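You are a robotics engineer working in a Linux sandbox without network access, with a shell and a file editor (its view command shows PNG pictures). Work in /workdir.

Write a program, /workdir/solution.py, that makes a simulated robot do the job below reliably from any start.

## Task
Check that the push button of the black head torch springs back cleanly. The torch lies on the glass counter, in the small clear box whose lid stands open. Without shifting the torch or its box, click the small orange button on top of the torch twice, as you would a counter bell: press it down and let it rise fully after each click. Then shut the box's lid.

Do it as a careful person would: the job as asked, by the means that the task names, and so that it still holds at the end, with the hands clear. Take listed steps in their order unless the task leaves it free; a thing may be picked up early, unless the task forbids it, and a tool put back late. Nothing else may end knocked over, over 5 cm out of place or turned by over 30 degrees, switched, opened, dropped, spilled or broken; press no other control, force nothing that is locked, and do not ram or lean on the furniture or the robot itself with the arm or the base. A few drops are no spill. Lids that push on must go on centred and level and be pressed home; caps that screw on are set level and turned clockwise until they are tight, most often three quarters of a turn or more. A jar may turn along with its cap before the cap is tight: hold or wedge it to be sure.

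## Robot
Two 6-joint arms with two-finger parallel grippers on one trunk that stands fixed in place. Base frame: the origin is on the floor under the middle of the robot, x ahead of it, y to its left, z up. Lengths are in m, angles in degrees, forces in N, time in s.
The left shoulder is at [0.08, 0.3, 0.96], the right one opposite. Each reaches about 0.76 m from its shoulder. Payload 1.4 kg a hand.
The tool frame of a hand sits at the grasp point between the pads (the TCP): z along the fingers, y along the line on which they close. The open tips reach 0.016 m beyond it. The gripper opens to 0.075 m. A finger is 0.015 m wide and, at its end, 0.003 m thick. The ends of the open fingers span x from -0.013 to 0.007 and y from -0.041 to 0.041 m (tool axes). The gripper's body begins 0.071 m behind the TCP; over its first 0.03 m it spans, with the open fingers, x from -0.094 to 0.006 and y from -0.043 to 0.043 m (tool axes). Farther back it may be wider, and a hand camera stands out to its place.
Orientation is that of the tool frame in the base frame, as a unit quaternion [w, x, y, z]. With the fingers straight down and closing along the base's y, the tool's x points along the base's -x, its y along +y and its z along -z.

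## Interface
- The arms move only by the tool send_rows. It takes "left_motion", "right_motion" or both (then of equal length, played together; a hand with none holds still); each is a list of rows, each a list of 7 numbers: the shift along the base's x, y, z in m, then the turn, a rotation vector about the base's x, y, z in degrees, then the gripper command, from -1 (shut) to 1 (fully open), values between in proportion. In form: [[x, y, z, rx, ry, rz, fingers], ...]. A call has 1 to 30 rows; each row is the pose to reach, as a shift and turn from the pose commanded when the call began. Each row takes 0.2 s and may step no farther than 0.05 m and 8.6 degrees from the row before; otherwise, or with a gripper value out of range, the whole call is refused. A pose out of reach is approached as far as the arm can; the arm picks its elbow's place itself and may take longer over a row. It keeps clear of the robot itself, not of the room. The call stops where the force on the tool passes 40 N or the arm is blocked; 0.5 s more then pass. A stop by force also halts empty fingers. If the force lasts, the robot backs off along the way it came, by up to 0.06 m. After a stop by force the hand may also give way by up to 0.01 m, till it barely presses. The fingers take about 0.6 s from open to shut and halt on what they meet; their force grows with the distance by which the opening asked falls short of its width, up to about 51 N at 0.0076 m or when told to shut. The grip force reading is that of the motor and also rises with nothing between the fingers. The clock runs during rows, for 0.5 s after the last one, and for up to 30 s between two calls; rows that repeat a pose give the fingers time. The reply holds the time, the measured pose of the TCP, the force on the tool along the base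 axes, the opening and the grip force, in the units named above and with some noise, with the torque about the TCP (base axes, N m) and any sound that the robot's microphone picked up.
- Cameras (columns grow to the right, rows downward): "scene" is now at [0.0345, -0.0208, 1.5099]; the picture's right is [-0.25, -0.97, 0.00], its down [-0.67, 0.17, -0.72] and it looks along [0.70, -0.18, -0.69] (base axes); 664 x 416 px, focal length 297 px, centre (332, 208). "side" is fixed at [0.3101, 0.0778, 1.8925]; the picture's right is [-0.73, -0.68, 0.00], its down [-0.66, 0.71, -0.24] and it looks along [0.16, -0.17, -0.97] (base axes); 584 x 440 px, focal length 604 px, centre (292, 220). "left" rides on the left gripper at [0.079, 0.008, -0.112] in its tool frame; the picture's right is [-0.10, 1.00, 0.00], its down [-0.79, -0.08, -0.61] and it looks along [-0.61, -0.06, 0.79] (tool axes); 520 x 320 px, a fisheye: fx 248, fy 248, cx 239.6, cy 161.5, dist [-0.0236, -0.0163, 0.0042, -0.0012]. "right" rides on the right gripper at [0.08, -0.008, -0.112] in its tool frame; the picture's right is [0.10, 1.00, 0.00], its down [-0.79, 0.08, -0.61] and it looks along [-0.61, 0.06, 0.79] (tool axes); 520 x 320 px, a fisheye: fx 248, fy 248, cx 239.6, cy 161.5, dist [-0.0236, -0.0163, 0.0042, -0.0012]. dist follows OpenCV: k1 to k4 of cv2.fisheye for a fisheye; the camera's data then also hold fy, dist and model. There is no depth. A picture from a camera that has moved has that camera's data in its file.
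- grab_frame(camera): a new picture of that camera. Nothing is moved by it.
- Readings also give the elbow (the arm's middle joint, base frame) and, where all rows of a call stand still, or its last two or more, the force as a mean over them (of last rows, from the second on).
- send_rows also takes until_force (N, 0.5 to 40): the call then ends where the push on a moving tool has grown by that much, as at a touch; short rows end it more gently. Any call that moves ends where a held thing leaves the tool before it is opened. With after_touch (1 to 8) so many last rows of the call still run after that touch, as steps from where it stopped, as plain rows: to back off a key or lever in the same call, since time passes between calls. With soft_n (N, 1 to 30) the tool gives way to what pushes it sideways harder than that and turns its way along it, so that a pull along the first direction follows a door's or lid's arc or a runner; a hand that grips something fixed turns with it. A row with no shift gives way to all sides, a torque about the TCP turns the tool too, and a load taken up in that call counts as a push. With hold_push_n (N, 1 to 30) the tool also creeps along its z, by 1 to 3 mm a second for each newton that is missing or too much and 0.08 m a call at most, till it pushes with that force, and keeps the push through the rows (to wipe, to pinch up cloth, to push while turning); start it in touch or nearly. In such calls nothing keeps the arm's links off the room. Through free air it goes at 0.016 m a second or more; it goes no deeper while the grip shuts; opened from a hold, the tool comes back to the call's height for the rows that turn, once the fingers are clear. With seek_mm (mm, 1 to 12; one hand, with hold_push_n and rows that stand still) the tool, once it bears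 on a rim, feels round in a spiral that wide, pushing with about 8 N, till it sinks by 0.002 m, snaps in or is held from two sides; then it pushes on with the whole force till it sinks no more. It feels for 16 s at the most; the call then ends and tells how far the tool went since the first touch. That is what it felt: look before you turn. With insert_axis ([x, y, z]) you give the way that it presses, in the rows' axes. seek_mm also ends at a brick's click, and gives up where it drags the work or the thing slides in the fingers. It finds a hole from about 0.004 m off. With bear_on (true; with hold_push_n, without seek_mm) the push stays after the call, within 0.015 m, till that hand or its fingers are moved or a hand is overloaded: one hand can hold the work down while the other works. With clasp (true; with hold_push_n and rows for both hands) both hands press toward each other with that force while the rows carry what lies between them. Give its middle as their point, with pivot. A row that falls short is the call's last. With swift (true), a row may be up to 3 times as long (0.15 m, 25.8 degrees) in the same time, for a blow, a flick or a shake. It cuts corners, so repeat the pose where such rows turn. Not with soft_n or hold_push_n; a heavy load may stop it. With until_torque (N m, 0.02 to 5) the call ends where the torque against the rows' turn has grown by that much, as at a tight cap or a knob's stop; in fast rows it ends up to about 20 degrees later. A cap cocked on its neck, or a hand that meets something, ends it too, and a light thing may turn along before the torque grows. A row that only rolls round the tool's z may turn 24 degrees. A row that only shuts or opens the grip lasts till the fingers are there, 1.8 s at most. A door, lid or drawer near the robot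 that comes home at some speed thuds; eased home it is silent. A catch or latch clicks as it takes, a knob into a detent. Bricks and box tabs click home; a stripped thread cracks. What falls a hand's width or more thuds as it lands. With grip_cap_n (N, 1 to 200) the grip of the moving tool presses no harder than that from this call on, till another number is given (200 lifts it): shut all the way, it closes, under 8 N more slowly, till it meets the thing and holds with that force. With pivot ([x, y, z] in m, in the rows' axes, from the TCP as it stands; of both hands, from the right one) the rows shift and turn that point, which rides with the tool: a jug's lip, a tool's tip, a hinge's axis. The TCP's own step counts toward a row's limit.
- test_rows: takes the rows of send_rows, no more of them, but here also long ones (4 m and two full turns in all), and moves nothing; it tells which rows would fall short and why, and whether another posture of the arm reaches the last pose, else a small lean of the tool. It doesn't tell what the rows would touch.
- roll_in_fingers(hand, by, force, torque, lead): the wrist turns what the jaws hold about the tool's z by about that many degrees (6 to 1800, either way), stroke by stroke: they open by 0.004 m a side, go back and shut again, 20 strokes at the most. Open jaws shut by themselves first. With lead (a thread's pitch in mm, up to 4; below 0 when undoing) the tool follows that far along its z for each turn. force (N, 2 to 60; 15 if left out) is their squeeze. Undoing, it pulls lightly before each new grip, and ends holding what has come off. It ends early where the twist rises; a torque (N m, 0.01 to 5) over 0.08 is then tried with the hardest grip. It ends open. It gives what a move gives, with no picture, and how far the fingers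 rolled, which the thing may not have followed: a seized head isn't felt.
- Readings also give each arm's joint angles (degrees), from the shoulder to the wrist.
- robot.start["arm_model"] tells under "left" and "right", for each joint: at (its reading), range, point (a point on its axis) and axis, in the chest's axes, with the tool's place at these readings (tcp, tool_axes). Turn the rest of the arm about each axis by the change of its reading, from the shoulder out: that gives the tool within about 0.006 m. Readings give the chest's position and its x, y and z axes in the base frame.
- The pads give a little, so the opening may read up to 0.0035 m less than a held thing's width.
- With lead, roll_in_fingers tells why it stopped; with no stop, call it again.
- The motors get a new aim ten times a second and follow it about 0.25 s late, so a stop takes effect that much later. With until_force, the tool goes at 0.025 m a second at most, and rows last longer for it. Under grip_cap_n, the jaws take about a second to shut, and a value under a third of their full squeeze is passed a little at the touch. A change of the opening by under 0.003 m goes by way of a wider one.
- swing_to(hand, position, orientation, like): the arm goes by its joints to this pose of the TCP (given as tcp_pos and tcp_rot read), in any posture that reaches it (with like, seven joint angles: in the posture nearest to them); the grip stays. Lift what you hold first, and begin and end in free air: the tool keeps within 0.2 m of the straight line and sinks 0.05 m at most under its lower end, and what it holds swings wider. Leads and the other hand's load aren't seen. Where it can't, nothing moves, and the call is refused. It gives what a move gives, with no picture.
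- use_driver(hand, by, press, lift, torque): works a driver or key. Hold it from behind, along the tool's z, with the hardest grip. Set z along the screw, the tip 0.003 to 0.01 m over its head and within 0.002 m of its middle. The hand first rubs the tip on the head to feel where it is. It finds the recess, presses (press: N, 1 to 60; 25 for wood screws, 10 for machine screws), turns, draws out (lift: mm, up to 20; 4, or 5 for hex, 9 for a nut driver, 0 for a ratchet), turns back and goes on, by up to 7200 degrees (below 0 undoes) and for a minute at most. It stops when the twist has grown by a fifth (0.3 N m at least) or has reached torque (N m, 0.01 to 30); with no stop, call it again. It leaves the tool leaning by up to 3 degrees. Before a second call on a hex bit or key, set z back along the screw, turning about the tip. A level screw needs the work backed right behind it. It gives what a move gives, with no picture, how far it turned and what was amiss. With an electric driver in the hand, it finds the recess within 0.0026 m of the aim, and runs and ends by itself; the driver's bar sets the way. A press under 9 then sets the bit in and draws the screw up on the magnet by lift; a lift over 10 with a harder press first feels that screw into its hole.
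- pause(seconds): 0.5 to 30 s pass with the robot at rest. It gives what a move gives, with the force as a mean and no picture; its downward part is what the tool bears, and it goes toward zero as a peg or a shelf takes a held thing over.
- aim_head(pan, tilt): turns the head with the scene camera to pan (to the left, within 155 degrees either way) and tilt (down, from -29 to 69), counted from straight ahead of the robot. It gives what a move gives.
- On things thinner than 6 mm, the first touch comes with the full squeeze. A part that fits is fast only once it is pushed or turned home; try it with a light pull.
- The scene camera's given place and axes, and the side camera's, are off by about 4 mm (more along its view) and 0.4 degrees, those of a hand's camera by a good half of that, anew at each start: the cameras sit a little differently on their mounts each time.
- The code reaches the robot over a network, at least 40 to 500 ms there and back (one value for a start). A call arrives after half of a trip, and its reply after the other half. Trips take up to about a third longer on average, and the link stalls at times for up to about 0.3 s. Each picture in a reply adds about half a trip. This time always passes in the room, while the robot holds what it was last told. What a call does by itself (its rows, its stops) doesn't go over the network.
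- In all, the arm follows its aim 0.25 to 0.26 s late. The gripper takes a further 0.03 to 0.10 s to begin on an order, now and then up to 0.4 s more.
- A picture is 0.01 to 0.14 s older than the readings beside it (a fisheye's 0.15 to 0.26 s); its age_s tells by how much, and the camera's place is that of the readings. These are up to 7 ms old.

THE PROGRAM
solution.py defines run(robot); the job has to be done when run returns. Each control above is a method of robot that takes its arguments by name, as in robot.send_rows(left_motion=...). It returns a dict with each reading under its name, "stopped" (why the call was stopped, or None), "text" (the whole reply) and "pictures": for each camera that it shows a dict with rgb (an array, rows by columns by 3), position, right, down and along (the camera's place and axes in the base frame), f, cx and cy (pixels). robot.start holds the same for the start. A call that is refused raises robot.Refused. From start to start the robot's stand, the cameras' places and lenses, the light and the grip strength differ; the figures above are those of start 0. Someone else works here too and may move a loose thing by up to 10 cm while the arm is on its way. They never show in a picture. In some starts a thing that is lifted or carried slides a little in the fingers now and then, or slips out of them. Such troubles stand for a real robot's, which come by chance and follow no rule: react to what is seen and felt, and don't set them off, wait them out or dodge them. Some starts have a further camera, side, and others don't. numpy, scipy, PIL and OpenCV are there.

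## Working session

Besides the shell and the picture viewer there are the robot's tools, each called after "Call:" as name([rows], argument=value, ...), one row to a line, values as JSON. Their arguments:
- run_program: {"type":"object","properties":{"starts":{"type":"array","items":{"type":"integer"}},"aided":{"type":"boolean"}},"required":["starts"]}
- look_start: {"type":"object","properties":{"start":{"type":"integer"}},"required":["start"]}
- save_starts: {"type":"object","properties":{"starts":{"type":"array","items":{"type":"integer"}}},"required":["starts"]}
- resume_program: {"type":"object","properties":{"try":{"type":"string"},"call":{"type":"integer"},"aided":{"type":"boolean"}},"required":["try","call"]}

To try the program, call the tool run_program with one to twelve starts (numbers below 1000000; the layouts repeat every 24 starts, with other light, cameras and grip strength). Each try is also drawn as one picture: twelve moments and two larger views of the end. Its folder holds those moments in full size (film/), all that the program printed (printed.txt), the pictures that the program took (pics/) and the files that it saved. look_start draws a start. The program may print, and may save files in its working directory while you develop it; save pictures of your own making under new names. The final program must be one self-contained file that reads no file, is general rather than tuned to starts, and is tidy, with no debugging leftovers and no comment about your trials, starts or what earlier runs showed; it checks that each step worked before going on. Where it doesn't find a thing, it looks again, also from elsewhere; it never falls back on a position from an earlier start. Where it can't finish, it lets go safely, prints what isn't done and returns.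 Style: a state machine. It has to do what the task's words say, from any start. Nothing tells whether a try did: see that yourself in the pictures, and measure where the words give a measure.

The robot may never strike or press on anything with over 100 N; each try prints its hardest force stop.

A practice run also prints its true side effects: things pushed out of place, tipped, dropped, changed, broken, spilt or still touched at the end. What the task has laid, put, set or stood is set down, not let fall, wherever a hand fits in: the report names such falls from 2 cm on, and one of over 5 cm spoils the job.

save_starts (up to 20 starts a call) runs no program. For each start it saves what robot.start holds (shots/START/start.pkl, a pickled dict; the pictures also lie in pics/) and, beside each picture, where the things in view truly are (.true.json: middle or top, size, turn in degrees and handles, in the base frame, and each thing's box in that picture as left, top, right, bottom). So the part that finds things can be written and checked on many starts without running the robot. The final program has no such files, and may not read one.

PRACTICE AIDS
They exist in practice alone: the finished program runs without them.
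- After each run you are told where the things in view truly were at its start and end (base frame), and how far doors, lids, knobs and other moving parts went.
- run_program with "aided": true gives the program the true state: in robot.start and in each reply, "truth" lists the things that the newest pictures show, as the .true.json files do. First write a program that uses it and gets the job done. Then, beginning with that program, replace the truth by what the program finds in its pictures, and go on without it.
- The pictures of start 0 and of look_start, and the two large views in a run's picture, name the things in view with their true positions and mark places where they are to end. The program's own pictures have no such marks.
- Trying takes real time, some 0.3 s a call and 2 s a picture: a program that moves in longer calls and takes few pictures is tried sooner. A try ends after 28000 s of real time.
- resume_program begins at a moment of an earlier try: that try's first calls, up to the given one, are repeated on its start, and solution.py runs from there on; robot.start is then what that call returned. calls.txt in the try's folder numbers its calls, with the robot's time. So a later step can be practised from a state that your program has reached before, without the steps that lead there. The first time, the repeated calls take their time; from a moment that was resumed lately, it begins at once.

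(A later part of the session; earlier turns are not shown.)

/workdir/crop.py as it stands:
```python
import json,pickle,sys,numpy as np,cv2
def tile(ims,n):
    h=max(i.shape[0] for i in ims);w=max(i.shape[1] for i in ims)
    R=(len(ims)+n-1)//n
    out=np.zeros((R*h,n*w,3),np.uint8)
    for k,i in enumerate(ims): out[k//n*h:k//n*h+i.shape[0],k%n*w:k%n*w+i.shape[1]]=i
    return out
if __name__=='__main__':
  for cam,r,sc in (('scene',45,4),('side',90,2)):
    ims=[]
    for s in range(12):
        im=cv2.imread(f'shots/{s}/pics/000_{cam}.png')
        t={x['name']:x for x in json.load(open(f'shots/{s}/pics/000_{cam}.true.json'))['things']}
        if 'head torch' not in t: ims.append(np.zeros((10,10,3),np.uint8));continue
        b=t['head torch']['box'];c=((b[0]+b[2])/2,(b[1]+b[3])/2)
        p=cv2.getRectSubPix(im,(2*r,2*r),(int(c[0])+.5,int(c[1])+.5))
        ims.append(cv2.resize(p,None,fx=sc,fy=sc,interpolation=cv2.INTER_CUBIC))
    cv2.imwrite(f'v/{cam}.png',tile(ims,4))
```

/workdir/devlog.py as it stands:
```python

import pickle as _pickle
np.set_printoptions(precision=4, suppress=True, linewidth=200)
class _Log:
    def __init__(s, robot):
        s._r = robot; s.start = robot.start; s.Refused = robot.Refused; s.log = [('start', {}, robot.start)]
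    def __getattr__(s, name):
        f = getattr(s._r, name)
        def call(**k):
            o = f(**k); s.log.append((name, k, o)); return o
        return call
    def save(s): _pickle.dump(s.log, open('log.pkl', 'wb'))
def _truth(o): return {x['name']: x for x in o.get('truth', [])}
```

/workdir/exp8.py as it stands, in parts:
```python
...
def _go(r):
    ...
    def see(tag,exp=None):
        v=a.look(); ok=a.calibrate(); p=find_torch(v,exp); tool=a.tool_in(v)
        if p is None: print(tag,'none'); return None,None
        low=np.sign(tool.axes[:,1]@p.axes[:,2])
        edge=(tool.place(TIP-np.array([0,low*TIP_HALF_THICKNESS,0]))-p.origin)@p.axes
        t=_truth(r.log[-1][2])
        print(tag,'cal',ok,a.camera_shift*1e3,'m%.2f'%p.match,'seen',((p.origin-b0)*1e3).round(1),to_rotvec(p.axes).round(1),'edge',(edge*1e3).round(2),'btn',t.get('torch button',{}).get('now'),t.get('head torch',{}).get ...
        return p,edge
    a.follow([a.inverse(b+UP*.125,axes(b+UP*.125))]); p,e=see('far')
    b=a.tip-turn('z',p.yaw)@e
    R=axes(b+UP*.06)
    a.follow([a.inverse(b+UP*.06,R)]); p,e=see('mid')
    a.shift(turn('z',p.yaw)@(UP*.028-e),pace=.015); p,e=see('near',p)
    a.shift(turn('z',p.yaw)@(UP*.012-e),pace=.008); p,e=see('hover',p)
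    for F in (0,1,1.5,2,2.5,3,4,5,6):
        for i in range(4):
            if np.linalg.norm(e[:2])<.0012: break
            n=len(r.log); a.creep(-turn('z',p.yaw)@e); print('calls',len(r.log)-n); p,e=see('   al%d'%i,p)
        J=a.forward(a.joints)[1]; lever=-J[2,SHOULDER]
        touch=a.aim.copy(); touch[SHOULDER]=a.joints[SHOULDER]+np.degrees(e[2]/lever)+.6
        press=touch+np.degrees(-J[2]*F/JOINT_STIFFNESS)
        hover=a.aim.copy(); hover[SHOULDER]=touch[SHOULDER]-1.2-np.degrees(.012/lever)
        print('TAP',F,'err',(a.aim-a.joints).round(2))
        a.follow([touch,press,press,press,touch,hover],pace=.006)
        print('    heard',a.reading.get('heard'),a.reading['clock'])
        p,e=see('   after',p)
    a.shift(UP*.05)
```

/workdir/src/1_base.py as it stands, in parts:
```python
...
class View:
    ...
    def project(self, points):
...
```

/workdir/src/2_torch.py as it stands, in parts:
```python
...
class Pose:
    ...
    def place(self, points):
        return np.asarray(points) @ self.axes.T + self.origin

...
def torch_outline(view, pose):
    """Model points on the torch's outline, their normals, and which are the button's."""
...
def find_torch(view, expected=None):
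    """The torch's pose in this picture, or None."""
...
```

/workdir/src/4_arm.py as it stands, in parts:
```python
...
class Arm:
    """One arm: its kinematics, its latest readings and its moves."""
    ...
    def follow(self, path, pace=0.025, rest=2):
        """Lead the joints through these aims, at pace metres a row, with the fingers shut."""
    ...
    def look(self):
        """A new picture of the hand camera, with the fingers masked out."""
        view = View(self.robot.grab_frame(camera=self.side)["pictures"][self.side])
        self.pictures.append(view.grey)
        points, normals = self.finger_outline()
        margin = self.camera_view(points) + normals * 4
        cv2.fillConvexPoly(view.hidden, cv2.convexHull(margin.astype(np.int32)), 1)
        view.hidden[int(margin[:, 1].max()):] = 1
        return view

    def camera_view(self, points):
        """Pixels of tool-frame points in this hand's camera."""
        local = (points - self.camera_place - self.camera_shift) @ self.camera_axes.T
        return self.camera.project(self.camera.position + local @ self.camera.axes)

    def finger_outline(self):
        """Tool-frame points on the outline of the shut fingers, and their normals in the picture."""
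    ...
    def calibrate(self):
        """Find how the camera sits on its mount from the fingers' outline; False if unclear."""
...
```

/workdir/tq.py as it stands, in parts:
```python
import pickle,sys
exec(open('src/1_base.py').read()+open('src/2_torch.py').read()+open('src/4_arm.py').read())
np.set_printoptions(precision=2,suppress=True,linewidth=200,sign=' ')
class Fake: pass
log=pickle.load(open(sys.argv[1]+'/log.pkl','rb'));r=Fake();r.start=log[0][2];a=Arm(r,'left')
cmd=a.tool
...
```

Call:
run_program(starts=[1,2,9], aided=true)

```text
start 1: the program ran to its end; ended at 104 s after 49 calls; force stops 0; side effects: none; picture: runs/011_start1/film.png
truly, at the start (base frame, m): torch box lid middle [0.595, -0.049, 0.993], turned to 105.0 degrees (shut 0.0, open 105.0); silver middle frame middle [0.696, 0.212, 0.903], turned -2.0 degrees; head torch middle [0.594, 0.02, 0.923], turned -90.0 degrees; clear torch box middle [0.595, 0.02, 0.923], turned -90.0 degrees; plum 6.5 inch screen guard middle [0.75, -0.364, 0.9], turned -77.0 degrees
truly, at the end (base frame, m): torch button middle [0.595, 0.015, 0.939], slid to -0.0 (shut 0.0, open 0.002); torch box lid middle [0.595, -0.049, 0.993], turned to 105.0 degrees (shut 0.0, open 105.0); head torch middle [0.602, 0.015, 0.923], turned -91.0 degrees; clear torch box middle [0.595, 0.02, 0.923], turned -90.0 degrees; grey back cover middle [0.701, 0.037, 0.901], turned -179.0 degrees; silver middle frame middle [0.696, 0.212, 0.903], turned -2.0 degrees; tweezers leg middle [0.817, 0.041, 0.904], turned to 3.0 degrees (shut 0.0, open 3.0); opened phone middle [0.749, -0.161, 0.908], turned -36.0 degrees; phone battery middle [0.742, -0.171, 0.907], turned -36.0 degrees; straight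 tweezers middle [0.814, 0.041, 0.901], turned -99.0 degrees; swivel cap middle [0.844, -0.056, 0.906], turned to 0.0 degrees (shut 0.0, open 360.0); red work mat top [0.763, -0.273, 0.903], turned -90.0 degrees; black phone middle [0.829, 0.196, 0.904], turned -99.0 degrees; grey phone middle [0.88, 0.102, 0.905], turned -98.0 degrees; black screwdriver middle [0.904, -0.075, 0.906], turned -108.0 degrees; replacement screen middle [0.916, -0.015, 0.901], turned -97.0 degrees
truly, parts that move: torch box lid turns from 0 (shut) to 105 (open) degrees: 105 at the start, 105 to 105 on the way, 105 at the end; tweezers leg turns from 0 (shut) to 3 (open) degrees: 3 at the start, 3 to 3 on the way, 3 at the end; swivel cap turns from 0 (shut) to 360 (open) degrees: 0 at the start, 0 to 0 on the way, 0 at the end; torch button slides from 0 (shut) to 2 (open) mm: -0 at the start, -0 to -0 on the way, -0 at the end
64 -0.9458] m0.93 seen [ -3.6 -10.8  16.8] [-0.6 -3.3 -1.5] edge [ 1.64 -0.88  8.33] btn -0.0 [0.594, 0.02, 0.923] [0.595, 0.02, 0.923]
calls 6
   al0 cal True [ 1.8659  1.8873 -0.9605] m0.88 seen [ -3.1 -10.6  16.1] [-0.3 -3.4 -1.5] edge [ 0.34 -0.47 11.71] btn -0.0 [0.594, 0.02, 0.923] [0.595, 0.02, 0.923]
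TAP 1.5 err [ 0.   -0.7   0.04 -0.34  0.14  0.14]
    heard click 38.1
   after cal True [ 1.9757  1.8969 -1.1443] m0.77 seen [ -0.7 -11.1  15.7] [-0.5 -3.8 -1.4] edge [-0.55 -0.1   9.64] btn -0.0 [0.595, 0.019, 0.923] [0.595, 0.02, 0.923]
TAP 2 err [ 0.   -0.93  0.04  0.06  0.14  0.04]
    heard None 45.0
   after cal True [ 2.0818  1.9098 -1.3149] m0.75 seen [ -0.8 -11.9  16.4] [-0.5 -3.8 -1.6] edge [-0.52  0.76  7.11] btn -0.0 [0.596, 0.019, 0.923] [0.595, 0.02, 0.923]
TAP 2.5 err [-0.1  -1.03  0.04  0.06 -0.16  0.04]
    heard None 52.6
   after cal True [ 2.1619  1.9205 -1.4469] m0.75 seen [  0.2 -12.5  16.1] [-0.6 -3.8 -1.8] edge [-2.15  1.17  8.  ] btn -0.0 [0.597, 0.018, 0.923] [0.595, 0.02, 0.923]
calls 8
   al0 cal True [ 1.8857  1.8853 -1.0008] m0.76 seen [  0.6 -11.7  15.6] [-0.4 -3.9 -1.8] edge [-0.47 -0.93 12.14] btn -0.0 [0.597, 0.018, 0.923] [0.595, 0.02, 0.923]
TAP 3 err [ 0.   -0.88  0.14  0.04  0.29  0.14]
    heard None 72.1
   after cal True [ 2.0349  1.9034 -1.2459] m0.78 seen [  0.6 -12.2  16. ] [-0.4 -3.8 -1.6] edge [-1.44  0.31  3.95] btn -0.0 [0.597, 0.018, 0.923] [0.595, 0.02, 0.923]
calls 1
   al0 cal True [ 2.0143  1.8995 -1.2158] m0.77 seen [  1.4 -11.8  15.9] [-0.6 -3.9 -1.7] edge [-0.75 -0.42  6.72] btn -0.0 [0.597, 0.018, 0.923] [0.595, 0.02, 0.923]
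TAP 4 err [ 0.   -1.19  0.24 -0.47  0.09  0.14]
    heard click 85.3
   after cal True [ 1.9161  1.8834 -1.0644] m0.96 seen [  2.8 -13.5  16.5] [-0.6 -3.6 -1.4] edge [-1.89  0.45  9.11] btn -0.0 [0.599, 0.017, 0.923] [0.595, 0.02, 0.923]
calls 2
   al0 cal True [ 1.947   1.8905 -1.1059] m0.87 seen [  2.6 -13.3  16.8] [-0.3 -3.3 -1.4] edge [ 0.27 -0.13 10.42] btn -0.0 [0.599, 0.017, 0.923] [0.595, 0.02, 0.923]
TAP 5 err [ 0.   -0.82  0.14 -0.21  0.34  0.14]
    heard click 94.8
   after cal True [ 1.8975  1.8816 -1.0302] m0.86 seen [  4.  -13.8  16.1] [-0.6 -3.7 -1.5] edge [-0.62  0.85  7.73] btn -0.0 [0.6, 0.016, 0.923] [0.595, 0.02, 0.923]
TAP 6 err [ 0.   -0.96 -0.16  0.19  0.04  0.14]
    heard None 101.9
   after cal True [ 1.9069  1.8831 -1.0521] m0.93 seen [  5.  -14.8  16.3] [-0.8 -3.7 -2.4] edge [-1.77  2.3   6.57] btn -0.0 [0.602, 0.015, 0.923] [0.595, 0.02, 0.923]

start 2: the program ran to its end; ended at 78 s after 41 calls; force stops 0; side effects: none; picture: runs/011_start2/film.png
truly, at the start (base frame, m): torch box lid middle [0.545, -0.049, 0.993], turned to 105.0 degrees (shut 0.0, open 105.0); head torch middle [0.544, 0.02, 0.923], turned -90.0 degrees; clear torch box middle [0.545, 0.02, 0.923], turned -90.0 degrees; silver middle frame middle [0.646, 0.212, 0.903], turned -2.0 degrees; phone battery middle [0.692, -0.171, 0.907], turned -36.0 degrees; white foam sheet middle [0.685, -0.195, 0.766], turned -90.0 degrees; grey back cover middle [0.651, 0.037, 0.901], turned -179.0 degrees; red work mat top [0.713, -0.273, 0.903], turned -90.0 degrees; opened phone middle [0.699, -0.161, 0.908], turned -36.0 degrees; plum 6.5 inch screen guard middle [0.7, -0.364, 0.9], turned -77.0 degrees; white foam sheet middle [0.712, 0.26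, 0.766], turned -90.0 degrees
truly, at the end (base frame, m): torch button middle [0.543, 0.016, 0.939], slid to -0.0 (shut 0.0, open 0.002); torch box lid middle [0.545, -0.049, 0.993], turned to 105.0 degrees (shut 0.0, open 105.0); head torch middle [0.549, 0.016, 0.923], turned -90.0 degrees; clear torch box middle [0.545, 0.02, 0.923], turned -90.0 degrees; grey back cover middle [0.651, 0.037, 0.901], turned -179.0 degrees; silver middle frame middle [0.646, 0.212, 0.903], turned -2.0 degrees; tweezers leg middle [0.767, 0.041, 0.904], turned to 3.0 degrees (shut 0.0, open 3.0); opened phone middle [0.699, -0.161, 0.908], turned -36.0 degrees; phone battery middle [0.692, -0.171, 0.907], turned -36.0 degrees; straight tweezers middle [0.764, 0.041, 0.901], turned -99.0 degrees; swivel cap middle [0.794, -0.056, 0.906], turned to 0.0 degrees (shut 0.0, open 360.0); red peel tab middle [0.757, 0.172, 0.909], turned -161.0 degrees; red work mat top [0.713, -0.273, 0.903], turned -90.0 degrees; black phone middle [0.779, 0.196, 0.904], turned -99.0 degrees; grey phone middle [0.83, 0.102, 0.905], turned -98.0 degrees; black screwdriver middle [0.854, -0.075, 0.906], turned -108.0 degrees
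truly, parts that move: torch box lid turns from 0 (shut) to 105 (open) degrees: 105 at the start, 105 to 105 on the way, 105 at the end; tweezers leg turns from 0 (shut) to 3 (open) degrees: 3 at the start, 3 to 3 on the way, 3 at the end; swivel cap turns from 0 (shut) to 360 (open) degrees: 0 at the start, 0 to 0 on the way, 0 at the end; torch button slides from 0 (shut) to 2 (open) mm: -0 at the start, -0 to -0 on the way, -0 at the end
 [ 0.7 -2.9  4.1] [-4.3 -0.3  0.3] edge [0.21 0.03 5.93] btn -0.0 [0.544, 0.02, 0.923] [0.545, 0.02, 0.923]
TAP 1 err [ 0.14 -1.15 -0.08 -0.08 -0.04  0.09]
    heard None 29.0
   after cal True [ 1.1672 -0.3538 -4.5685] m0.82 seen [ 0.7 -3.   4.4] [-4.  -0.2  0.5] edge [1.16 0.27 5.87] btn -0.0 [0.544, 0.02, 0.923] [0.545, 0.02, 0.923]
TAP 1.5 err [ 0.04 -1.15 -0.08  0.02 -0.14 -0.01]
    heard click 33.4
   after cal True [ 1.3233 -0.3498 -4.8522] m0.98 seen [ 1.5 -4.3  4.6] [-3.7 -0.2  0.6] edge [0.35 0.69 7.92] btn -0.0 [0.545, 0.019, 0.923] [0.545, 0.02, 0.923]
TAP 2 err [ 0.04 -1.06  0.02 -0.08 -0.04  0.09]
    heard click 38.2
   after cal True [ 1.3524 -0.3481 -4.9097] m0.89 seen [ 2.3 -5.4  4.7] [-3.6 -0.2  0.6] edge [-0.25  1.04  9.72] btn -0.0 [0.546, 0.019, 0.923] [0.545, 0.02, 0.923]
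TAP 2.5 err [ 0.04 -0.94  0.22 -0.08  0.06 -0.01]
    heard None 43.0
   after cal True [ 1.5148 -0.3355 -5.1951] m0.89 seen [ 2.3 -5.4  4.5] [-3.7 -0.2  0.5] edge [-0.71  1.92  7.58] btn -0.0 [0.546, 0.018, 0.923] [0.545, 0.02, 0.923]
calls 3
   al0 cal False [ 1.5473 -0.33   -5.2391] m0.93 seen [ 2.4 -5.5  4.7] [-3.6 -0.1  0.6] edge [-0.14 -0.42 10.09] btn -0.0 [0.546, 0.018, 0.923] [0.545, 0.02, 0.923]
TAP 3 err [ 0.04 -0.64 -0.38  0.18 -0.33 -0.01]
    heard click 52.1
   after cal False [ 1.6583 -0.3238 -5.4376] m0.97 seen [ 3.3 -5.6  4.7] [-3.6 -0.3  0.7] edge [-1.45 -0.96  8.8 ] btn -0.0 [0.547, 0.018, 0.923] [0.545, 0.02, 0.923]
calls 2
   al0 cal False [ 1.6517 -0.3176 -5.4093] m1.00 seen [ 3.7 -5.5  4.6] [-3.6 -0.3  0.8] edge [-0.67 -0.44 11.09] btn -0.0 [0.547, 0.018, 0.923] [0.545, 0.02, 0.923]
TAP 4 err [ 0.04 -0.8  -0.18 -0.17  0.5   0.09]
    heard click 60.4
   after cal False [ 1.5856 -0.3203 -5.2879] m1.00 seen [ 3.8 -6.1  5.1] [-3.6 -0.   0.7] edge [0.46 0.93 8.82] btn -0.0 [0.548, 0.017, 0.923] [0.545, 0.02, 0.923]
TAP 5 err [ 0.04 -0.9  -0.18  0.13  0.1  -0.01]
    heard click 66.4
   after cal False [ 1.591  -0.3148 -5.2866] m0.99 seen [ 4.6 -7.5  5.5] [-3.4  0.   0.8] edge [0.19 2.66 9.15] btn -0.0 [0.548, 0.016, 0.923] [0.545, 0.02, 0.923]
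calls 2
   al0 cal False [ 1.5769 -0.313  -5.2565] m1.00 seen [ 4.1 -7.8  5.5] [-3.4  0.1  0.7] edge [ 0.42  0.35 11.28] btn -0.0 [0.548, 0.016, 0.923] [0.545, 0.02, 0.923]
TAP 6 err [-0.06 -0.74 -0.18 -0.32 -0.38 -0.11]
    heard click 75.5
   after cal False [ 1.5516 -0.3133 -5.2075] m0.99 seen [ 5.  -7.5  5.5] [-3.4  0.2  0.8] edge [-0.13 -0.71  9.05] btn -0.0 [0.549, 0.016, 0.923] [0.545, 0.02, 0.923]

start 9: the program ran to its end; ended at 55 s after 29 calls; force stops 0; side effects: none; picture: runs/011_start9/film.png
truly, at the start (base frame, m): torch box lid middle [0.495, 0.001, 0.993], turned to 105.0 degrees (shut 0.0, open 105.0); head torch middle [0.494, 0.07, 0.923], turned -90.0 degrees; clear torch box middle [0.495, 0.07, 0.923], turned -90.0 degrees; silver middle frame middle [0.596, 0.262, 0.903], turned -2.0 degrees; grey back cover middle [0.601, 0.087, 0.901], turned -179.0 degrees; red peel tab middle [0.707, 0.222, 0.909], turned -161.0 degrees; gold-edged phone case middle [0.715, 0.376, 0.905], turned -25.0 degrees; white foam sheet middle [0.662, 0.31, 0.766], turned -90.0 degrees; old screen middle [0.661, -0.415, 0.901], turned -91.0 degrees; black phone middle [0.729, 0.246, 0.904], turned -99.0 degrees
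truly, at the end (base frame, m): torch button middle [0.489, 0.069, 0.939], slid to -0.0 (shut 0.0, open 0.002); torch box lid middle [0.495, 0.001, 0.993], turned to 105.0 degrees (shut 0.0, open 105.0); head torch middle [0.495, 0.069, 0.923], turned -90.0 degrees; clear torch box middle [0.495, 0.07, 0.923], turned -90.0 degrees; grey back cover middle [0.601, 0.087, 0.901], turned -179.0 degrees; silver middle frame middle [0.596, 0.262, 0.903], turned -2.0 degrees; tweezers leg middle [0.717, 0.091, 0.904], turned to 3.0 degrees (shut 0.0, open 3.0); opened phone middle [0.649, -0.111, 0.908], turned -36.0 degrees; phone battery middle [0.642, -0.121, 0.907], turned -36.0 degrees; straight tweezers middle [0.714, 0.091, 0.901], turned -99.0 degrees; red peel tab middle [0.707, 0.222, 0.909], turned -161.0 degrees; swivel cap middle [0.744, -0.006, 0.906], turned to 0.0 degrees (shut 0.0, open 360.0); red work mat top [0.663, -0.223, 0.903], turned -90.0 degrees; black phone middle [0.729, 0.246, 0.904], turned -99.0 degrees; grey phone middle [0.78, 0.152, 0.905], turned -98.0 degrees; black screwdriver middle [0.804, -0.025, 0.906], turned -108.0 degrees
truly, parts that move: torch box lid turns from 0 (shut) to 105 (open) degrees: 105 at the start, 105 to 105 on the way, 105 at the end; tweezers leg turns from 0 (shut) to 3 (open) degrees: 3 at the start, 3 to 3 on the way, 3 at the end; swivel cap turns from 0 (shut) to 360 (open) degrees: 0 at the start, 0 to 0 on the way, 0 at the end; torch button slides from 0 (shut) to 2 (open) mm: -0 at the start, -0 to -0 on the way, -0 at the end
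 1.18 19.21] btn -0.0 [0.494, 0.07, 0.923] [0.495, 0.07, 0.923]
hover cal True [ 3.1744  0.2325 -4.1506] m1.00 seen [-0.3 -0.2  0.6] [-0.5  1.   0.2] edge [-0.16 -0.68 12.52] btn -0.0 [0.494, 0.07, 0.923] [0.495, 0.07, 0.923]
TAP 0 err [ 0.08 -0.88  0.38 -0.35  0.28  0.24]
    heard None 15.9
   after cal True [ 3.3923  0.2568 -4.471 ] m1.00 seen [-0.2 -0.4  0.6] [-0.6  0.9  0.1] edge [0.09 0.27 7.66] btn -0.0 [0.494, 0.07, 0.923] [0.495, 0.07, 0.923]
TAP 1 err [-0.02 -0.64 -0.32  0.25 -0.02  0.04]
    heard None 19.4
   after cal True [ 3.4175  0.2581 -4.4948] m1.00 seen [-0.3  0.   0.5] [-0.4  1.   0.2] edge [ 0.65  0.58 12.7 ] btn -0.0 [0.494, 0.07, 0.923] [0.495, 0.07, 0.923]
TAP 1.5 err [ 0.08 -0.84  0.28 -0.25 -0.22 -0.06]
    heard None 23.7
   after cal True [ 3.3068  0.2483 -4.3124] m1.00 seen [ 0.4 -0.   0.6] [-0.6  1.   0.3] edge [0.18 0.17 7.81] btn -0.0 [0.494, 0.07, 0.923] [0.495, 0.07, 0.923]
TAP 2 err [ 0.08 -1.01 -0.02  0.05 -0.12 -0.06]
    heard None 27.9
   after cal True [ 3.1558  0.2315 -4.0738] m1.00 seen [-0.  -0.4  0.6] [-0.5  1.   0.1] edge [-0.14  0.15 12.09] btn -0.0 [0.494, 0.07, 0.923] [0.495, 0.07, 0.923]
TAP 2.5 err [-0.02 -0.72  0.28 -0.25 -0.22 -0.06]
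    heard click 32.0
   after cal True [ 3.1591  0.2288 -4.0852] m0.99 seen [ 0.4 -0.7  0.6] [-0.4  1.   0.1] edge [-1.47  0.79  7.45] btn -0.0 [0.494, 0.07, 0.923] [0.495, 0.07, 0.923]
calls 1
   al0 cal True [ 3.0931  0.2222 -3.978 ] m0.98 seen [ 0.5 -0.2  0.6] [-0.6  1.1  0.2] edge [-0.22  0.05  9.86] btn -0.0 [0.494, 0.07, 0.923] [0.495, 0.07, 0.923]
TAP 3 err [-0.02 -0.69 -0.12 -0.23 -0.22 -0.06]
    heard click 37.9
   after cal True [ 2.9758  0.2107 -3.7933] m1.00 seen [ 1.1 -0.8  0.7] [-0.7  1.   0.1] edge [-0.48  0.06  8.95] btn -0.0 [0.495, 0.069, 0.923] [0.495, 0.07, 0.923]
TAP 4 err [-0.02 -1.26  0.38 -0.53 -0.12 -0.06]
    heard click 42.4
   after cal True [ 3.0137  0.2157 -3.8523] m0.99 seen [ 1.1 -0.5  0.5] [-0.6  0.9  0.2] edge [-0.12 -0.19  6.36] btn -0.0 [0.495, 0.069, 0.923] [0.495, 0.07, 0.923]
TAP 5 err [ 0.08 -1.18  0.08 -0.23 -0.12 -0.06]
    heard None 47.3
   after cal True [ 2.9394  0.2075 -3.7336] m0.99 seen [ 1.2 -0.5  0.5] [-0.7  1.1  0.2] edge [-0.27 -0.22 10.72] btn -0.0 [0.495, 0.069, 0.923] [0.495, 0.07, 0.923]
TAP 6 err [-0.02 -0.89  0.18 -0.23 -0.12 -0.06]
    heard click 52.6
   after cal True [ 2.9664  0.211  -3.7719] m1.00 seen [ 1.6 -0.9  0.2] [-0.7  1.1  0.3] edge [-0.92  0.08  9.93] btn -0.0 [0.495, 0.069, 0.923] [0.495, 0.07, 0.923]
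```

```bash
cd /workdir; head -20 runs/011_start1/printed.txt | cut -c1-200; head -8 runs/011_start2/printed.txt | cut -c1-200;  head -8 runs/011_start9/printed.txt | cut -c1-200
cat > ov.py <<'EOF'
import pickle,sys
exec(open('src/1_base.py').read()+open('src/2_torch.py').read()+open('src/4_arm.py').read())
from crop import tile
class Fake:
    def grab_frame(s,camera): return s.o
log=pickle.load(open(sys.argv[1]+'/log.pkl','rb'));r=Fake();r.start=log[0][2];a=Arm(r,'left')
want=list(map(int,sys.argv[3:]));tiles=[];p=None;j=0
for i,(n,k,o) in enumerate(log):
    if n=='grab_frame' and k['camera']=='left':
        r.o=o;v=a.look();a.calibrate();j+=1
        if j-1 not in want: continue
        p=find_torch(v,p)
        c=v.project(p.origin).astype(int) if p else np.array([240,140]);c=np.clip(c,(70,60),(450,260));S=3
        im=cv2.resize((np.clip(v.rgb[c[1]-60:c[1]+60,c[0]-70:c[0]+70,::-1]/255,0,1)**.6*255).astype(np.uint8),None,fx=S,fy=S,interpolation=cv2.INTER_CUBIC)
        f=lambda px:((px-c+(70,60)+.5)*S-.5).round().astype(int)
        if p:
            for q in f(v.project(p.place(torch_outline(v,p)[0]))): cv2.circle(im,tuple(map(int,q)),0,(0,255,0),-1)
        for q in f(a.camera_view(a.finger_outline()[0])): cv2.circle(im,tuple(map(int,q)),0,(255,255,0),-1)
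        cv2.putText(im,'%d call %d m%.2f'%(j-1,i,p.match if p else 0),(3,12),0,.4,(0,255,255),1);tiles.append(im)
cv2.imwrite(sys.argv[2],tile(tiles,3))
EOF
python3 ov.py runs/011_start1 v/p4.png 0 1 3 7 9 14
```

```text
head [0.0048 0.0097 0.0005] 0.5207532780051529 0.688
heading -26.9059943384826 lean 45
far cal True [-0.2186  1.5472  2.233 ] m1.00 seen [ 1.8 -9.9 16.5] [-0.7 -3.6 -1.4] edge [  5.37  20.82 112.74] btn -0.0 [0.594, 0.02, 0.923] [0.595, 0.02, 0.923]
heading -26.9059943384826 lean 40
mid cal True [0.7739 1.7763 0.7985] m0.97 seen [  0.2 -10.9  15.1] [-0.4 -3.5 -1.6] edge [-0.26  3.37 64.88] btn -0.0 [0.594, 0.02, 0.923] [0.595, 0.02, 0.923]
near cal True [0.994  1.8216 0.4615] m0.72 seen [ -2.6 -11.   15.6] [-0.5 -3.6 -1.6] edge [ 0.66  1.04 17.52] btn -0.0 [0.594, 0.02, 0.923] [0.595, 0.02, 0.923]
hover cal True [0.8217 1.7742 0.7107] m0.94 seen [ -3.8 -11.4  16.3] [-0.5 -3.5 -1.5] edge [0.35 0.34 9.93] btn -0.0 [0.594, 0.02, 0.923] [0.595, 0.02, 0.923]
TAP 0 err [ 0.3  -0.55 -0.06 -0.07  0.43  0.44]
    heard None 21.3
   after cal True [ 1.756   1.8977 -0.7696] m0.92 seen [ -3.4 -10.8  16.5] [-0.4 -3.6 -1.5] edge [0.45 0.22 4.  ] btn -0.0 [0.594, 0.02, 0.923] [0.595, 0.02, 0.923]
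TAP 1 err [ 0.2  -1.21 -0.26 -0.17  0.13  0.14]
    heard None 25.7
   after cal True [ 1.8614  1.8964 -0.9458] m0.93 seen [ -3.6 -10.8  16.8] [-0.6 -3.3 -1.5] edge [ 1.64 -0.88  8.33] btn -0.0 [0.594, 0.02, 0.923] [0.595, 0.02, 0.923]
calls 6
   al0 cal True [ 1.8659  1.8873 -0.9605] m0.88 seen [ -3.1 -10.6  16.1] [-0.3 -3.4 -1.5] edge [ 0.34 -0.47 11.71] btn -0.0 [0.594, 0.02, 0.923] [0.595, 0.02, 0.923]
TAP 1.5 err [ 0.   -0.7   0.04 -0.34  0.14  0.14]
    heard click 38.1
   after cal True [ 1.9757  1.8969 -1.1443] m0.77 seen [ -0.7 -11.1  15.7] [-0.5 -3.8 -1.4] edge [-0.55 -0.1   9.64] btn -0.0 [0.595, 0.019, 0.923] [0.595, 0.02, 0.923]
TAP 2 err [ 0.   -0.93  0.04  0.06  0.14  0.04]
    heard None 45.0
head [ 0.0059  0.0004 -0.0008] -0.06793846507168473 0.688
heading -30.031264035668737 lean 40
far cal True [ 1.348  -0.1779 -4.3913] m1.00 seen [ -0.5 -10.6   7.2] [-3.6 -0.   0.1] edge [  7.56   6.9  117.29] btn -0.0 [0.544, 0.02, 0.923] [0.545, 0.02, 0.923]
heading -30.031264035668737 lean 30
mid cal True [ 0.6826 -0.3493 -3.7398] m0.98 seen [-0.9 -7.8  5.4] [-3.2  0.3  0.2] edge [-1.43  1.48 67.31] btn -0.0 [0.544, 0.02, 0.923] [0.545, 0.02, 0.923]
near cal True [ 0.9552 -0.3061 -4.1351] m0.93 seen [ 0.3 -4.5  4.3] [-3.4 -0.3  0.4] edge [-0.65  0.03 15.09] btn -0.0 [0.544, 0.02, 0.923] [0.545, 0.02, 0.923]
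hover cal True [ 0.4121 -0.4283 -3.3667] m0.80 seen [ 0.6 -4.3  3.8] [-3.6 -0.3  0.3] edge [-1.71 -0.42 13.67] btn -0.0 [0.544, 0.02, 0.923] [0.545, 0.02, 0.923]
calls 2
head [ 0.0055  0.0042 -0.0007] -0.15284566884554895 0.6923076923076923
heading -27.488777457790295 lean 25
far cal False [ 1.4063  0.0198 -1.4763] m0.92 seen [-1.1 -0.3 -1.1] [-0.4  0.8 -0.1] edge [  2.94   8.71 125.27] btn -0.0 [0.494, 0.07, 0.923] [0.495, 0.07, 0.923]
heading -27.488777457790295 lean 15
mid cal True [ 2.1337  0.1245 -2.6201] m0.99 seen [-0.8 -0.1 -0.1] [-0.6  0.9  0.1] edge [ 0.49  1.36 59.19] btn -0.0 [0.494, 0.07, 0.923] [0.495, 0.07, 0.923]
near cal True [ 3.4212  0.2869 -4.5501] m1.00 seen [-0.2 -0.   0.4] [-0.3  0.9  0.2] edge [ 1.95  1.18 19.21] btn -0.0 [0.494, 0.07, 0.923] [0.495, 0.07, 0.923]
hover cal True [ 3.1744  0.2325 -4.1506] m1.00 seen [-0.3 -0.2  0.6] [-0.5  1.   0.2] edge [-0.16 -0.68 12.52] btn -0.0 [0.494, 0.07, 0.923] [0.495, 0.07, 0.923]
TAP 0 err [ 0.08 -0.88  0.38 -0.35  0.28  0.24]
```

View /workdir/v/p4.png

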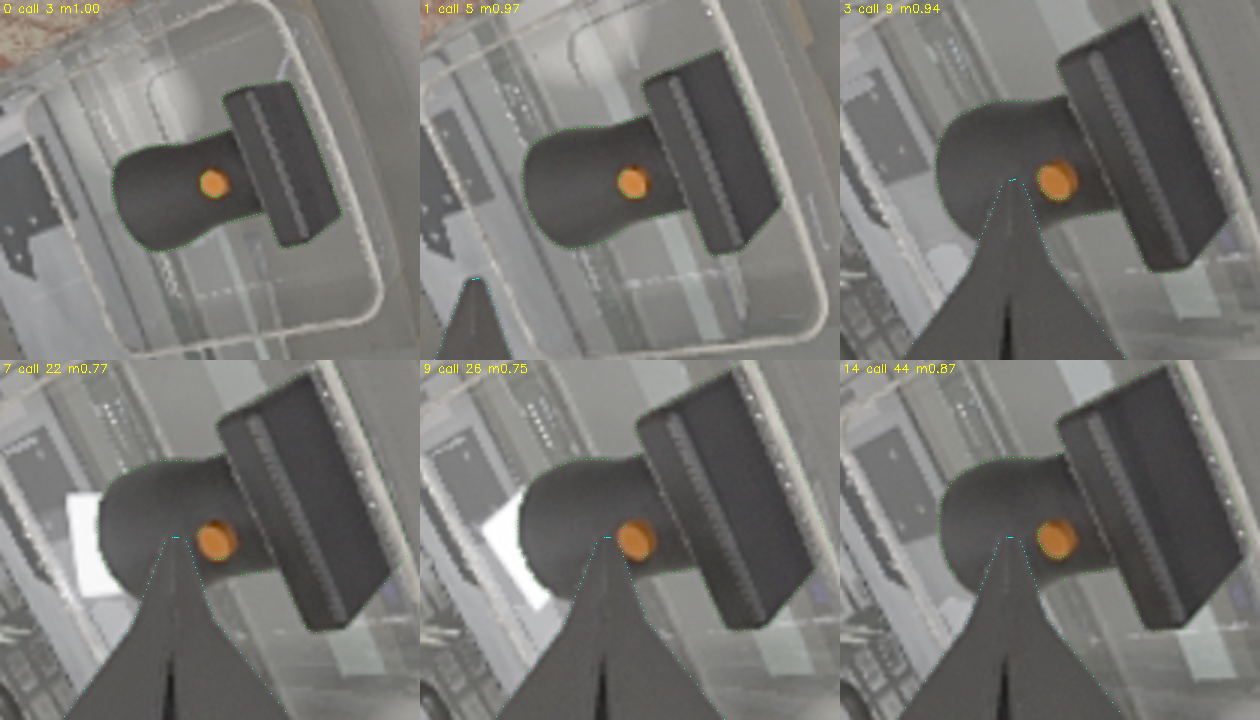

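```bash
cd /workdir; cat > lamp.py <<'EOF'
import pickle,sys
exec(open('src/1_base.py').read()+open('src/2_torch.py').read()+open('src/4_arm.py').read())
from crop import tile
class Fake:
    def grab_frame(s,camera): return s.o
tiles=[]
for run in sys.argv[2:]:
  log=pickle.load(open(run+'/log.pkl','rb'));r=Fake();r.start=log[0][2];a=Arm(r,'left');heard='';t=0;j=0
  for i,(n,k,o) in enumerate(log):
    if o.get('heard'): heard+=o['heard']
    t=o.get('clock',t)
    if n=='grab_frame' and k['camera']=='left':
        j+=1
        if j<4 or ('010' in run and not 56<i<64 and i<92): continue
        im=o['pictures']['left']['rgb'][100:180,180:280,::-1].copy();im=cv2.resize(im,None,fx=1.3,fy=1.3)
        cv2.putText(im,'%s %d %.0fs'%(run[-2:],i,t),(2,10),0,.35,(0,255,255),1);cv2.putText(im,heard,(2,100),0,.45,(0,255,0),1);heard='';tiles.append(im)
cv2.imwrite(sys.argv[1],tile(tiles,10))
EOF
python3 lamp.py v/p5.png runs/010_start0 runs/011_start1 runs/011_start2 runs/011_start9
```

```text
(no output)
```

View /workdir/v/p5.png

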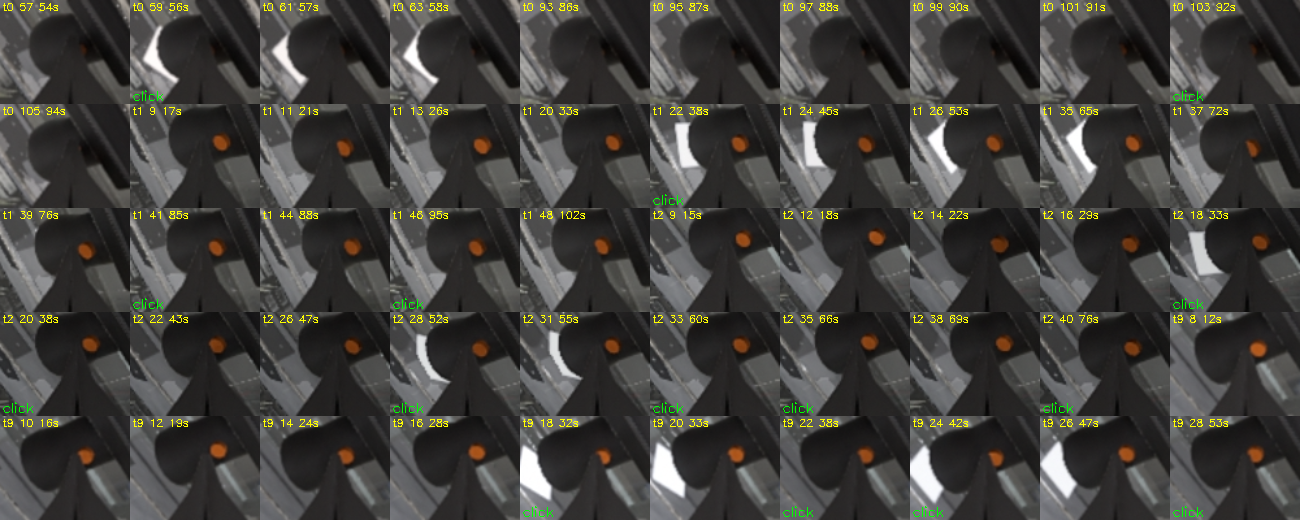

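```bash
cd /workdir; python3 - <<'EOF'
s=open('exp8.py').read()
s=s.replace("for F in (0,1,1.5,2,2.5,3,4,5,6):","for F in (2,3,4,5,3,5):")
s=s.replace("""        a.follow([touch,press,press,press,touch,hover],pace=.006)
""","""        a.follow([touch],pace=.006,rest=1); p,e=see('   touch',p); print('      ',a.reading.get('heard'),(a.tip*1e3).round(1),(a.aim-a.joints).round(2))
        a.follow([press],pace=.006,rest=1); p,e=see('   press',p); print('      ',a.reading.get('heard'),(a.tip*1e3).round(1),(a.aim-a.joints).round(2))
        a.follow([touch,hover],pace=.006)
""")
s=s.replace("v=a.look(); ok=a.calibrate();","v=a.look(); ok=a.calibrate() if len(a.pictures)<3 else 0;")
s=s.replace("print(tag,'cal',ok,a.camera_shift*1e3,","print(tag,").replace("'btn',t.get('torch button',{}).get('now'),","").replace(",t.get('clear torch box',{}).get('centre')","")
open('exp9.py','w').write(s)
EOF
cat src/1_base.py src/2_torch.py src/4_arm.py devlog.py exp9.py > solution.py
```

```text
(no output)
```

Call:
run_program(starts=[1,9], aided=true)

```text
start 1: the program ran to its end; ended at 102 s after 67 calls; force stops 0; side effects: none; picture: runs/012_start1/film.png
truly, at the start (base frame, m): torch box lid middle [0.595, -0.049, 0.993], turned to 105.0 degrees (shut 0.0, open 105.0); silver middle frame middle [0.696, 0.212, 0.903], turned -2.0 degrees; head torch middle [0.594, 0.02, 0.923], turned -90.0 degrees; clear torch box middle [0.595, 0.02, 0.923], turned -90.0 degrees; plum 6.5 inch screen guard middle [0.75, -0.364, 0.9], turned -77.0 degrees
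truly, at the end (base frame, m): torch button middle [0.596, 0.014, 0.939], slid to -0.0 (shut 0.0, open 0.002); torch box lid middle [0.595, -0.049, 0.993], turned to 105.0 degrees (shut 0.0, open 105.0); head torch middle [0.602, 0.014, 0.923], turned -90.0 degrees; clear torch box middle [0.595, 0.02, 0.923], turned -90.0 degrees; grey back cover middle [0.701, 0.037, 0.901], turned -179.0 degrees; silver middle frame middle [0.696, 0.212, 0.903], turned -2.0 degrees; tweezers leg middle [0.817, 0.041, 0.904], turned to 3.0 degrees (shut 0.0, open 3.0); opened phone middle [0.749, -0.161, 0.908], turned -36.0 degrees; phone battery middle [0.742, -0.171, 0.907], turned -36.0 degrees; straight tweezers middle [0.814, 0.041, 0.901], turned -99.0 degrees; swivel cap middle [0.844, -0.056, 0.906], turned to 0.0 degrees (shut 0.0, open 360.0); red work mat top [0.763, -0.273, 0.903], turned -90.0 degrees; black phone middle [0.829, 0.196, 0.904], turned -99.0 degrees; grey phone middle [0.88, 0.102, 0.905], turned -98.0 degrees; black screwdriver middle [0.904, -0.075, 0.906], turned -108.0 degrees; replacement screen middle [0.916, -0.015, 0.901], turned -97.0 degrees
truly, parts that move: torch box lid turns from 0 (shut) to 105 (open) degrees: 105 at the start, 105 to 105 on the way, 105 at the end; tweezers leg turns from 0 (shut) to 3 (open) degrees: 3 at the start, 3 to 3 on the way, 3 at the end; swivel cap turns from 0 (shut) to 360 (open) degrees: 0 at the start, 0 to 0 on the way, 0 at the end; torch button slides from 0 (shut) to 2 (open) mm: -0 at the start, -0 to 1.5 on the way, -0 at the end

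   al0 m0.74 seen [ -1.1 -12.   15.9] [-0.4 -3.6 -1.4] edge [-0.09  0.49 12.13] [0.595, 0.019, 0.923]
TAP 4 err [-0.16 -0.74 -0.28  0.45 -0.01 -0.03]
   touch m0.90 seen [ -2.6 -12.2  15.3] [ 0.1 -3.3 -1.2] edge [1.29 1.25 3.5 ] [0.595, 0.019, 0.923]
       None [586.    8.8 959.9] [ 0.04  0.8  -0.08  0.25 -0.11 -0.03]
   press m0.92 seen [ -2.5 -11.8  13.4] [-1.  -3.7 -1.4] edge [-1.17  1.91 -5.4 ] [0.595, 0.019, 0.923]
       click [583.9   9.4 948.7] [-0.06  1.66  0.91  2.02  0.24 -0.29]
    heard None 54.1
   after m0.74 seen [  0.4 -12.5  16.3] [-0.5 -3.7 -1.3] edge [-3.4   2.66  3.54] [0.597, 0.017, 0.923]
calls 2
   al0 m0.82 seen [  3.  -11.6  14.2] [-1.3 -4.4 -1.9] edge [-1.95 -1.12 14.5 ] [0.597, 0.017, 0.923]
calls 2
   al1 m0.79 seen [  2.1 -12.2  14.9] [-0.8 -4.1 -1.8] edge [ 0.96  0.61 15.34] [0.597, 0.017, 0.923]
TAP 5 err [-0.06 -0.69  0.02 -0.16  0.18 -0.03]
   touch m0.76 seen [ -0.3 -13.1  14.7] [-0.3 -3.5 -1.3] edge [ 2.67  2.13 -0.47] [0.597, 0.017, 0.923]
       None [589.6   8.7 955.2] [ 0.04  0.71 -0.48  0.24 -0.12 -0.03]
   press m0.76 seen [ -0.5 -13.1  12.7] [-0.2 -3.5 -1.4] edge [ 1.7   2.75 -4.94] [0.597, 0.017, 0.923]
       click [588.9   8.9 948.7] [-0.06  2.2   1.02  2.69  0.52 -0.49]
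    heard None 79.0
   after m0.84 seen [  2.3 -13.4  16. ] [-0.7 -3.9 -1.4] edge [0.88 2.6  4.71] [0.598, 0.016, 0.923]
calls 1
   al0 m0.85 seen [  1.8 -13.8  16. ] [-0.7 -3.8 -1.3] edge [0.73 0.93 7.2 ] [0.598, 0.016, 0.923]
TAP 3 err [ 0.04 -1.07 -0.18 -0.01 -0.28 -0.03]
   touch m0.88 seen [  2.9 -13.1  14.1] [-0.9 -4.  -1.6] edge [ 0.19 -0.88  5.79] [0.598, 0.016, 0.923]
       None [589.9   5.4 960.7] [ 0.04  1.01 -0.48  0.59  0.12  0.07]
   press m0.72 seen [  0.7 -14.   13.8] [-0.5 -3.6 -1.4] edge [-0.65  0.86 -4.92] [0.598, 0.016, 0.923]
       click [587.4   6.1 949.8] [-0.06  1.36  0.51  1.46  0.35 -0.2 ]
    heard None 90.9
   after m0.96 seen [  2.2 -14.2  16.4] [-0.6 -3.7 -1.3] edge [0.3  0.48 8.02] [0.599, 0.016, 0.923]
TAP 5 err [-0.06 -0.97 -0.18  0.09  0.02  0.07]
   touch m0.95 seen [  2.3 -14.2  14.8] [-0.7 -3.7 -1.3] edge [0.48 0.19 6.15] [0.599, 0.016, 0.923]
       None [589.8   5.7 962.2] [ 0.04  1.19 -0.38  0.49  0.02  0.07]
   press m0.90 seen [  3.4 -14.5  14. ] [-1.6 -1.7 -1.1] edge [-1.91  1.09 -5.96] [0.6, 0.015, 0.923]
       click [588.7   5.7 948.6] [-0.06  1.98  1.21  2.81  0.49 -0.49]
    heard None 99.7
   after m1.00 seen [  5.6 -16.4  16.4] [-0.9 -3.7 -1.2] edge [-3.25  2.08  7.15] [0.602, 0.014, 0.923]

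start 9: the program ran to its end; ended at 55 s after 48 calls; force stops 0; side effects: none; picture: runs/012_start9/film.png
truly, at the start (base frame, m): torch box lid middle [0.495, 0.001, 0.993], turned to 105.0 degrees (shut 0.0, open 105.0); head torch middle [0.494, 0.07, 0.923], turned -90.0 degrees; clear torch box middle [0.495, 0.07, 0.923], turned -90.0 degrees; silver middle frame middle [0.596, 0.262, 0.903], turned -2.0 degrees; grey back cover middle [0.601, 0.087, 0.901], turned -179.0 degrees; red peel tab middle [0.707, 0.222, 0.909], turned -161.0 degrees; gold-edged phone case middle [0.715, 0.376, 0.905], turned -25.0 degrees; white foam sheet middle [0.662, 0.31, 0.766], turned -90.0 degrees; old screen middle [0.661, -0.415, 0.901], turned -91.0 degrees; black phone middle [0.729, 0.246, 0.904], turned -99.0 degrees
truly, at the end (base frame, m): torch button middle [0.488, 0.069, 0.939], slid to -0.0 (shut 0.0, open 0.002); torch box lid middle [0.495, 0.001, 0.993], turned to 105.0 degrees (shut 0.0, open 105.0); head torch middle [0.494, 0.069, 0.923], turned -90.0 degrees; clear torch box middle [0.495, 0.07, 0.923], turned -90.0 degrees; grey back cover middle [0.601, 0.087, 0.901], turned -179.0 degrees; silver middle frame middle [0.596, 0.262, 0.903], turned -2.0 degrees; tweezers leg middle [0.717, 0.091, 0.904], turned to 3.0 degrees (shut 0.0, open 3.0); opened phone middle [0.649, -0.111, 0.908], turned -36.0 degrees; phone battery middle [0.642, -0.121, 0.907], turned -36.0 degrees; straight tweezers middle [0.714, 0.091, 0.901], turned -99.0 degrees; red peel tab middle [0.707, 0.222, 0.909], turned -161.0 degrees; swivel cap middle [0.744, -0.006, 0.906], turned to 0.0 degrees (shut 0.0, open 360.0); red work mat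 top [0.663, -0.223, 0.903], turned -90.0 degrees; black phone middle [0.729, 0.246, 0.904], turned -99.0 degrees; grey phone middle [0.78, 0.152, 0.905], turned -98.0 degrees; black screwdriver middle [0.804, -0.025, 0.906], turned -108.0 degrees
truly, parts that move: torch box lid turns from 0 (shut) to 105 (open) degrees: 105 at the start, 105 to 105 on the way, 105 at the end; tweezers leg turns from 0 (shut) to 3 (open) degrees: 3 at the start, 3 to 3 on the way, 3 at the end; swivel cap turns from 0 (shut) to 360 (open) degrees: 0 at the start, 0 to 0 on the way, 0 at the end; torch button slides from 0 (shut) to 2 (open) mm: -0 at the start, -0 to 1.5 on the way, -0 at the end
      None [488.6  67.2 946.1] [ 0.05  1.08 -0.34  0.32 -0.08 -0.07]
   press m0.99 seen [ 0.6  0.3 -0.6] [-0.3  1.2  0.2] edge [-1.51  1.3  -3.94] [0.494, 0.07, 0.923]
       click [486.9  68.9 938.6] [ 0.05  1.38  0.13  0.59  0.26 -0.18]
    heard None 23.9
   after m1.00 seen [0.7 0.5 0.4] [-0.7  1.1  0.3] edge [-0.08  0.58  9.17] [0.494, 0.07, 0.923]
TAP 4 err [ 0.15 -0.9  -0.04 -0.08 -0.08 -0.07]
   touch m1.00 seen [ 0.5 -0.1 -0.1] [-0.5  1.2  0.2] edge [-1.2   1.16  0.57] [0.494, 0.07, 0.923]
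       None [487.4  68.1 943.1] [ 0.05  0.73 -0.24 -0.08 -0.08 -0.07]
   press m0.99 seen [ 0.4  0.1 -0.4] [-0.1  1.1  0.2] edge [-1.39  1.46 -4.15] [0.494, 0.07, 0.923]
       click [487.2  68.7 938.4] [ 0.05  1.26  0.95  0.37  0.41 -0.21]
    heard None 30.3
   after m0.99 seen [ 0.7 -0.5  0.5] [-0.7  1.1  0.2] edge [-0.47  0.64  9.16] [0.494, 0.07, 0.923]
TAP 5 err [ 0.05 -0.95 -0.04 -0.08 -0.08 -0.07]
   touch m0.99 seen [ 0.4 -0.8 -0.1] [-0.4  1.1  0.1] edge [-0.59  0.88 -0.32] [0.494, 0.07, 0.923]
       None [488.2  67.6 942.6] [ 0.05  0.63 -0.34  0.22 -0.08 -0.17]
   press m1.00 seen [ 0.4 -0.2 -0.9] [-0.   1.2  0.2] edge [-0.93  0.95 -4.05] [0.494, 0.07, 0.923]
       click [487.4  67.9 938. ] [-0.05  1.59  1.07  0.76  0.56 -0.24]
    heard None 36.9
   after m1.00 seen [ 0.7 -0.5  0.4] [-0.5  1.   0.1] edge [-1.6   1.01  7.55] [0.494, 0.069, 0.923]
calls 2
   al0 m1.00 seen [ 0.6 -0.5  0.3] [-0.5  1.   0.2] edge [ 0.11  0.16 12.74] [0.494, 0.069, 0.923]
TAP 3 err [ 0.05 -0.35 -0.44  0.3  -0.23 -0.17]
   touch m1.00 seen [ 0.3 -0.9 -0.4] [-0.4  1.1  0.2] edge [0.18 0.18 4.07] [0.494, 0.069, 0.923]
       None [488.8  66.2 947. ] [-0.05  0.77  0.06 -0.1  -0.23 -0.07]
   press m0.99 seen [ 0.9 -0.1 -0.6] [-0.3  1.2  0.2] edge [-1.9   1.   -2.84] [0.494, 0.069, 0.923]
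       None [487.   67.9 939.6] [ 0.05  1.27  0.24  0.6   0.11 -0.08]
    heard None 45.5
   after m1.00 seen [ 0.7 -0.7  0.6] [-0.5  1.1  0.2] edge [ 0.01 -0.15 13.21] [0.494, 0.069, 0.923]
TAP 5 err [ 0.05 -0.71  0.16 -0.1  -0.13 -0.07]
   touch m1.00 seen [ 1.  -0.3 -0.3] [-0.3  1.2  0.2] edge [-0.8   0.15 -1.19] [0.494, 0.069, 0.923]
       None [488.4  67.  941.8] [ 0.05  0.42 -0.04 -0.1  -0.13 -0.07]
   press m1.00 seen [ 0.6 -0.3 -0.7] [-0.1  1.2  0.2] edge [-0.51  0.15 -4.2 ] [0.494, 0.069, 0.923]
       click [487.7  66.9 938.2] [-0.05  1.59  1.28  0.79  0.51 -0.25]
    heard None 52.3
   after m0.99 seen [1.2 0.1 0.5] [-0.7  1.1  0.3] edge [ 0.25 -0.48 10.44] [0.494, 0.069, 0.923]
```

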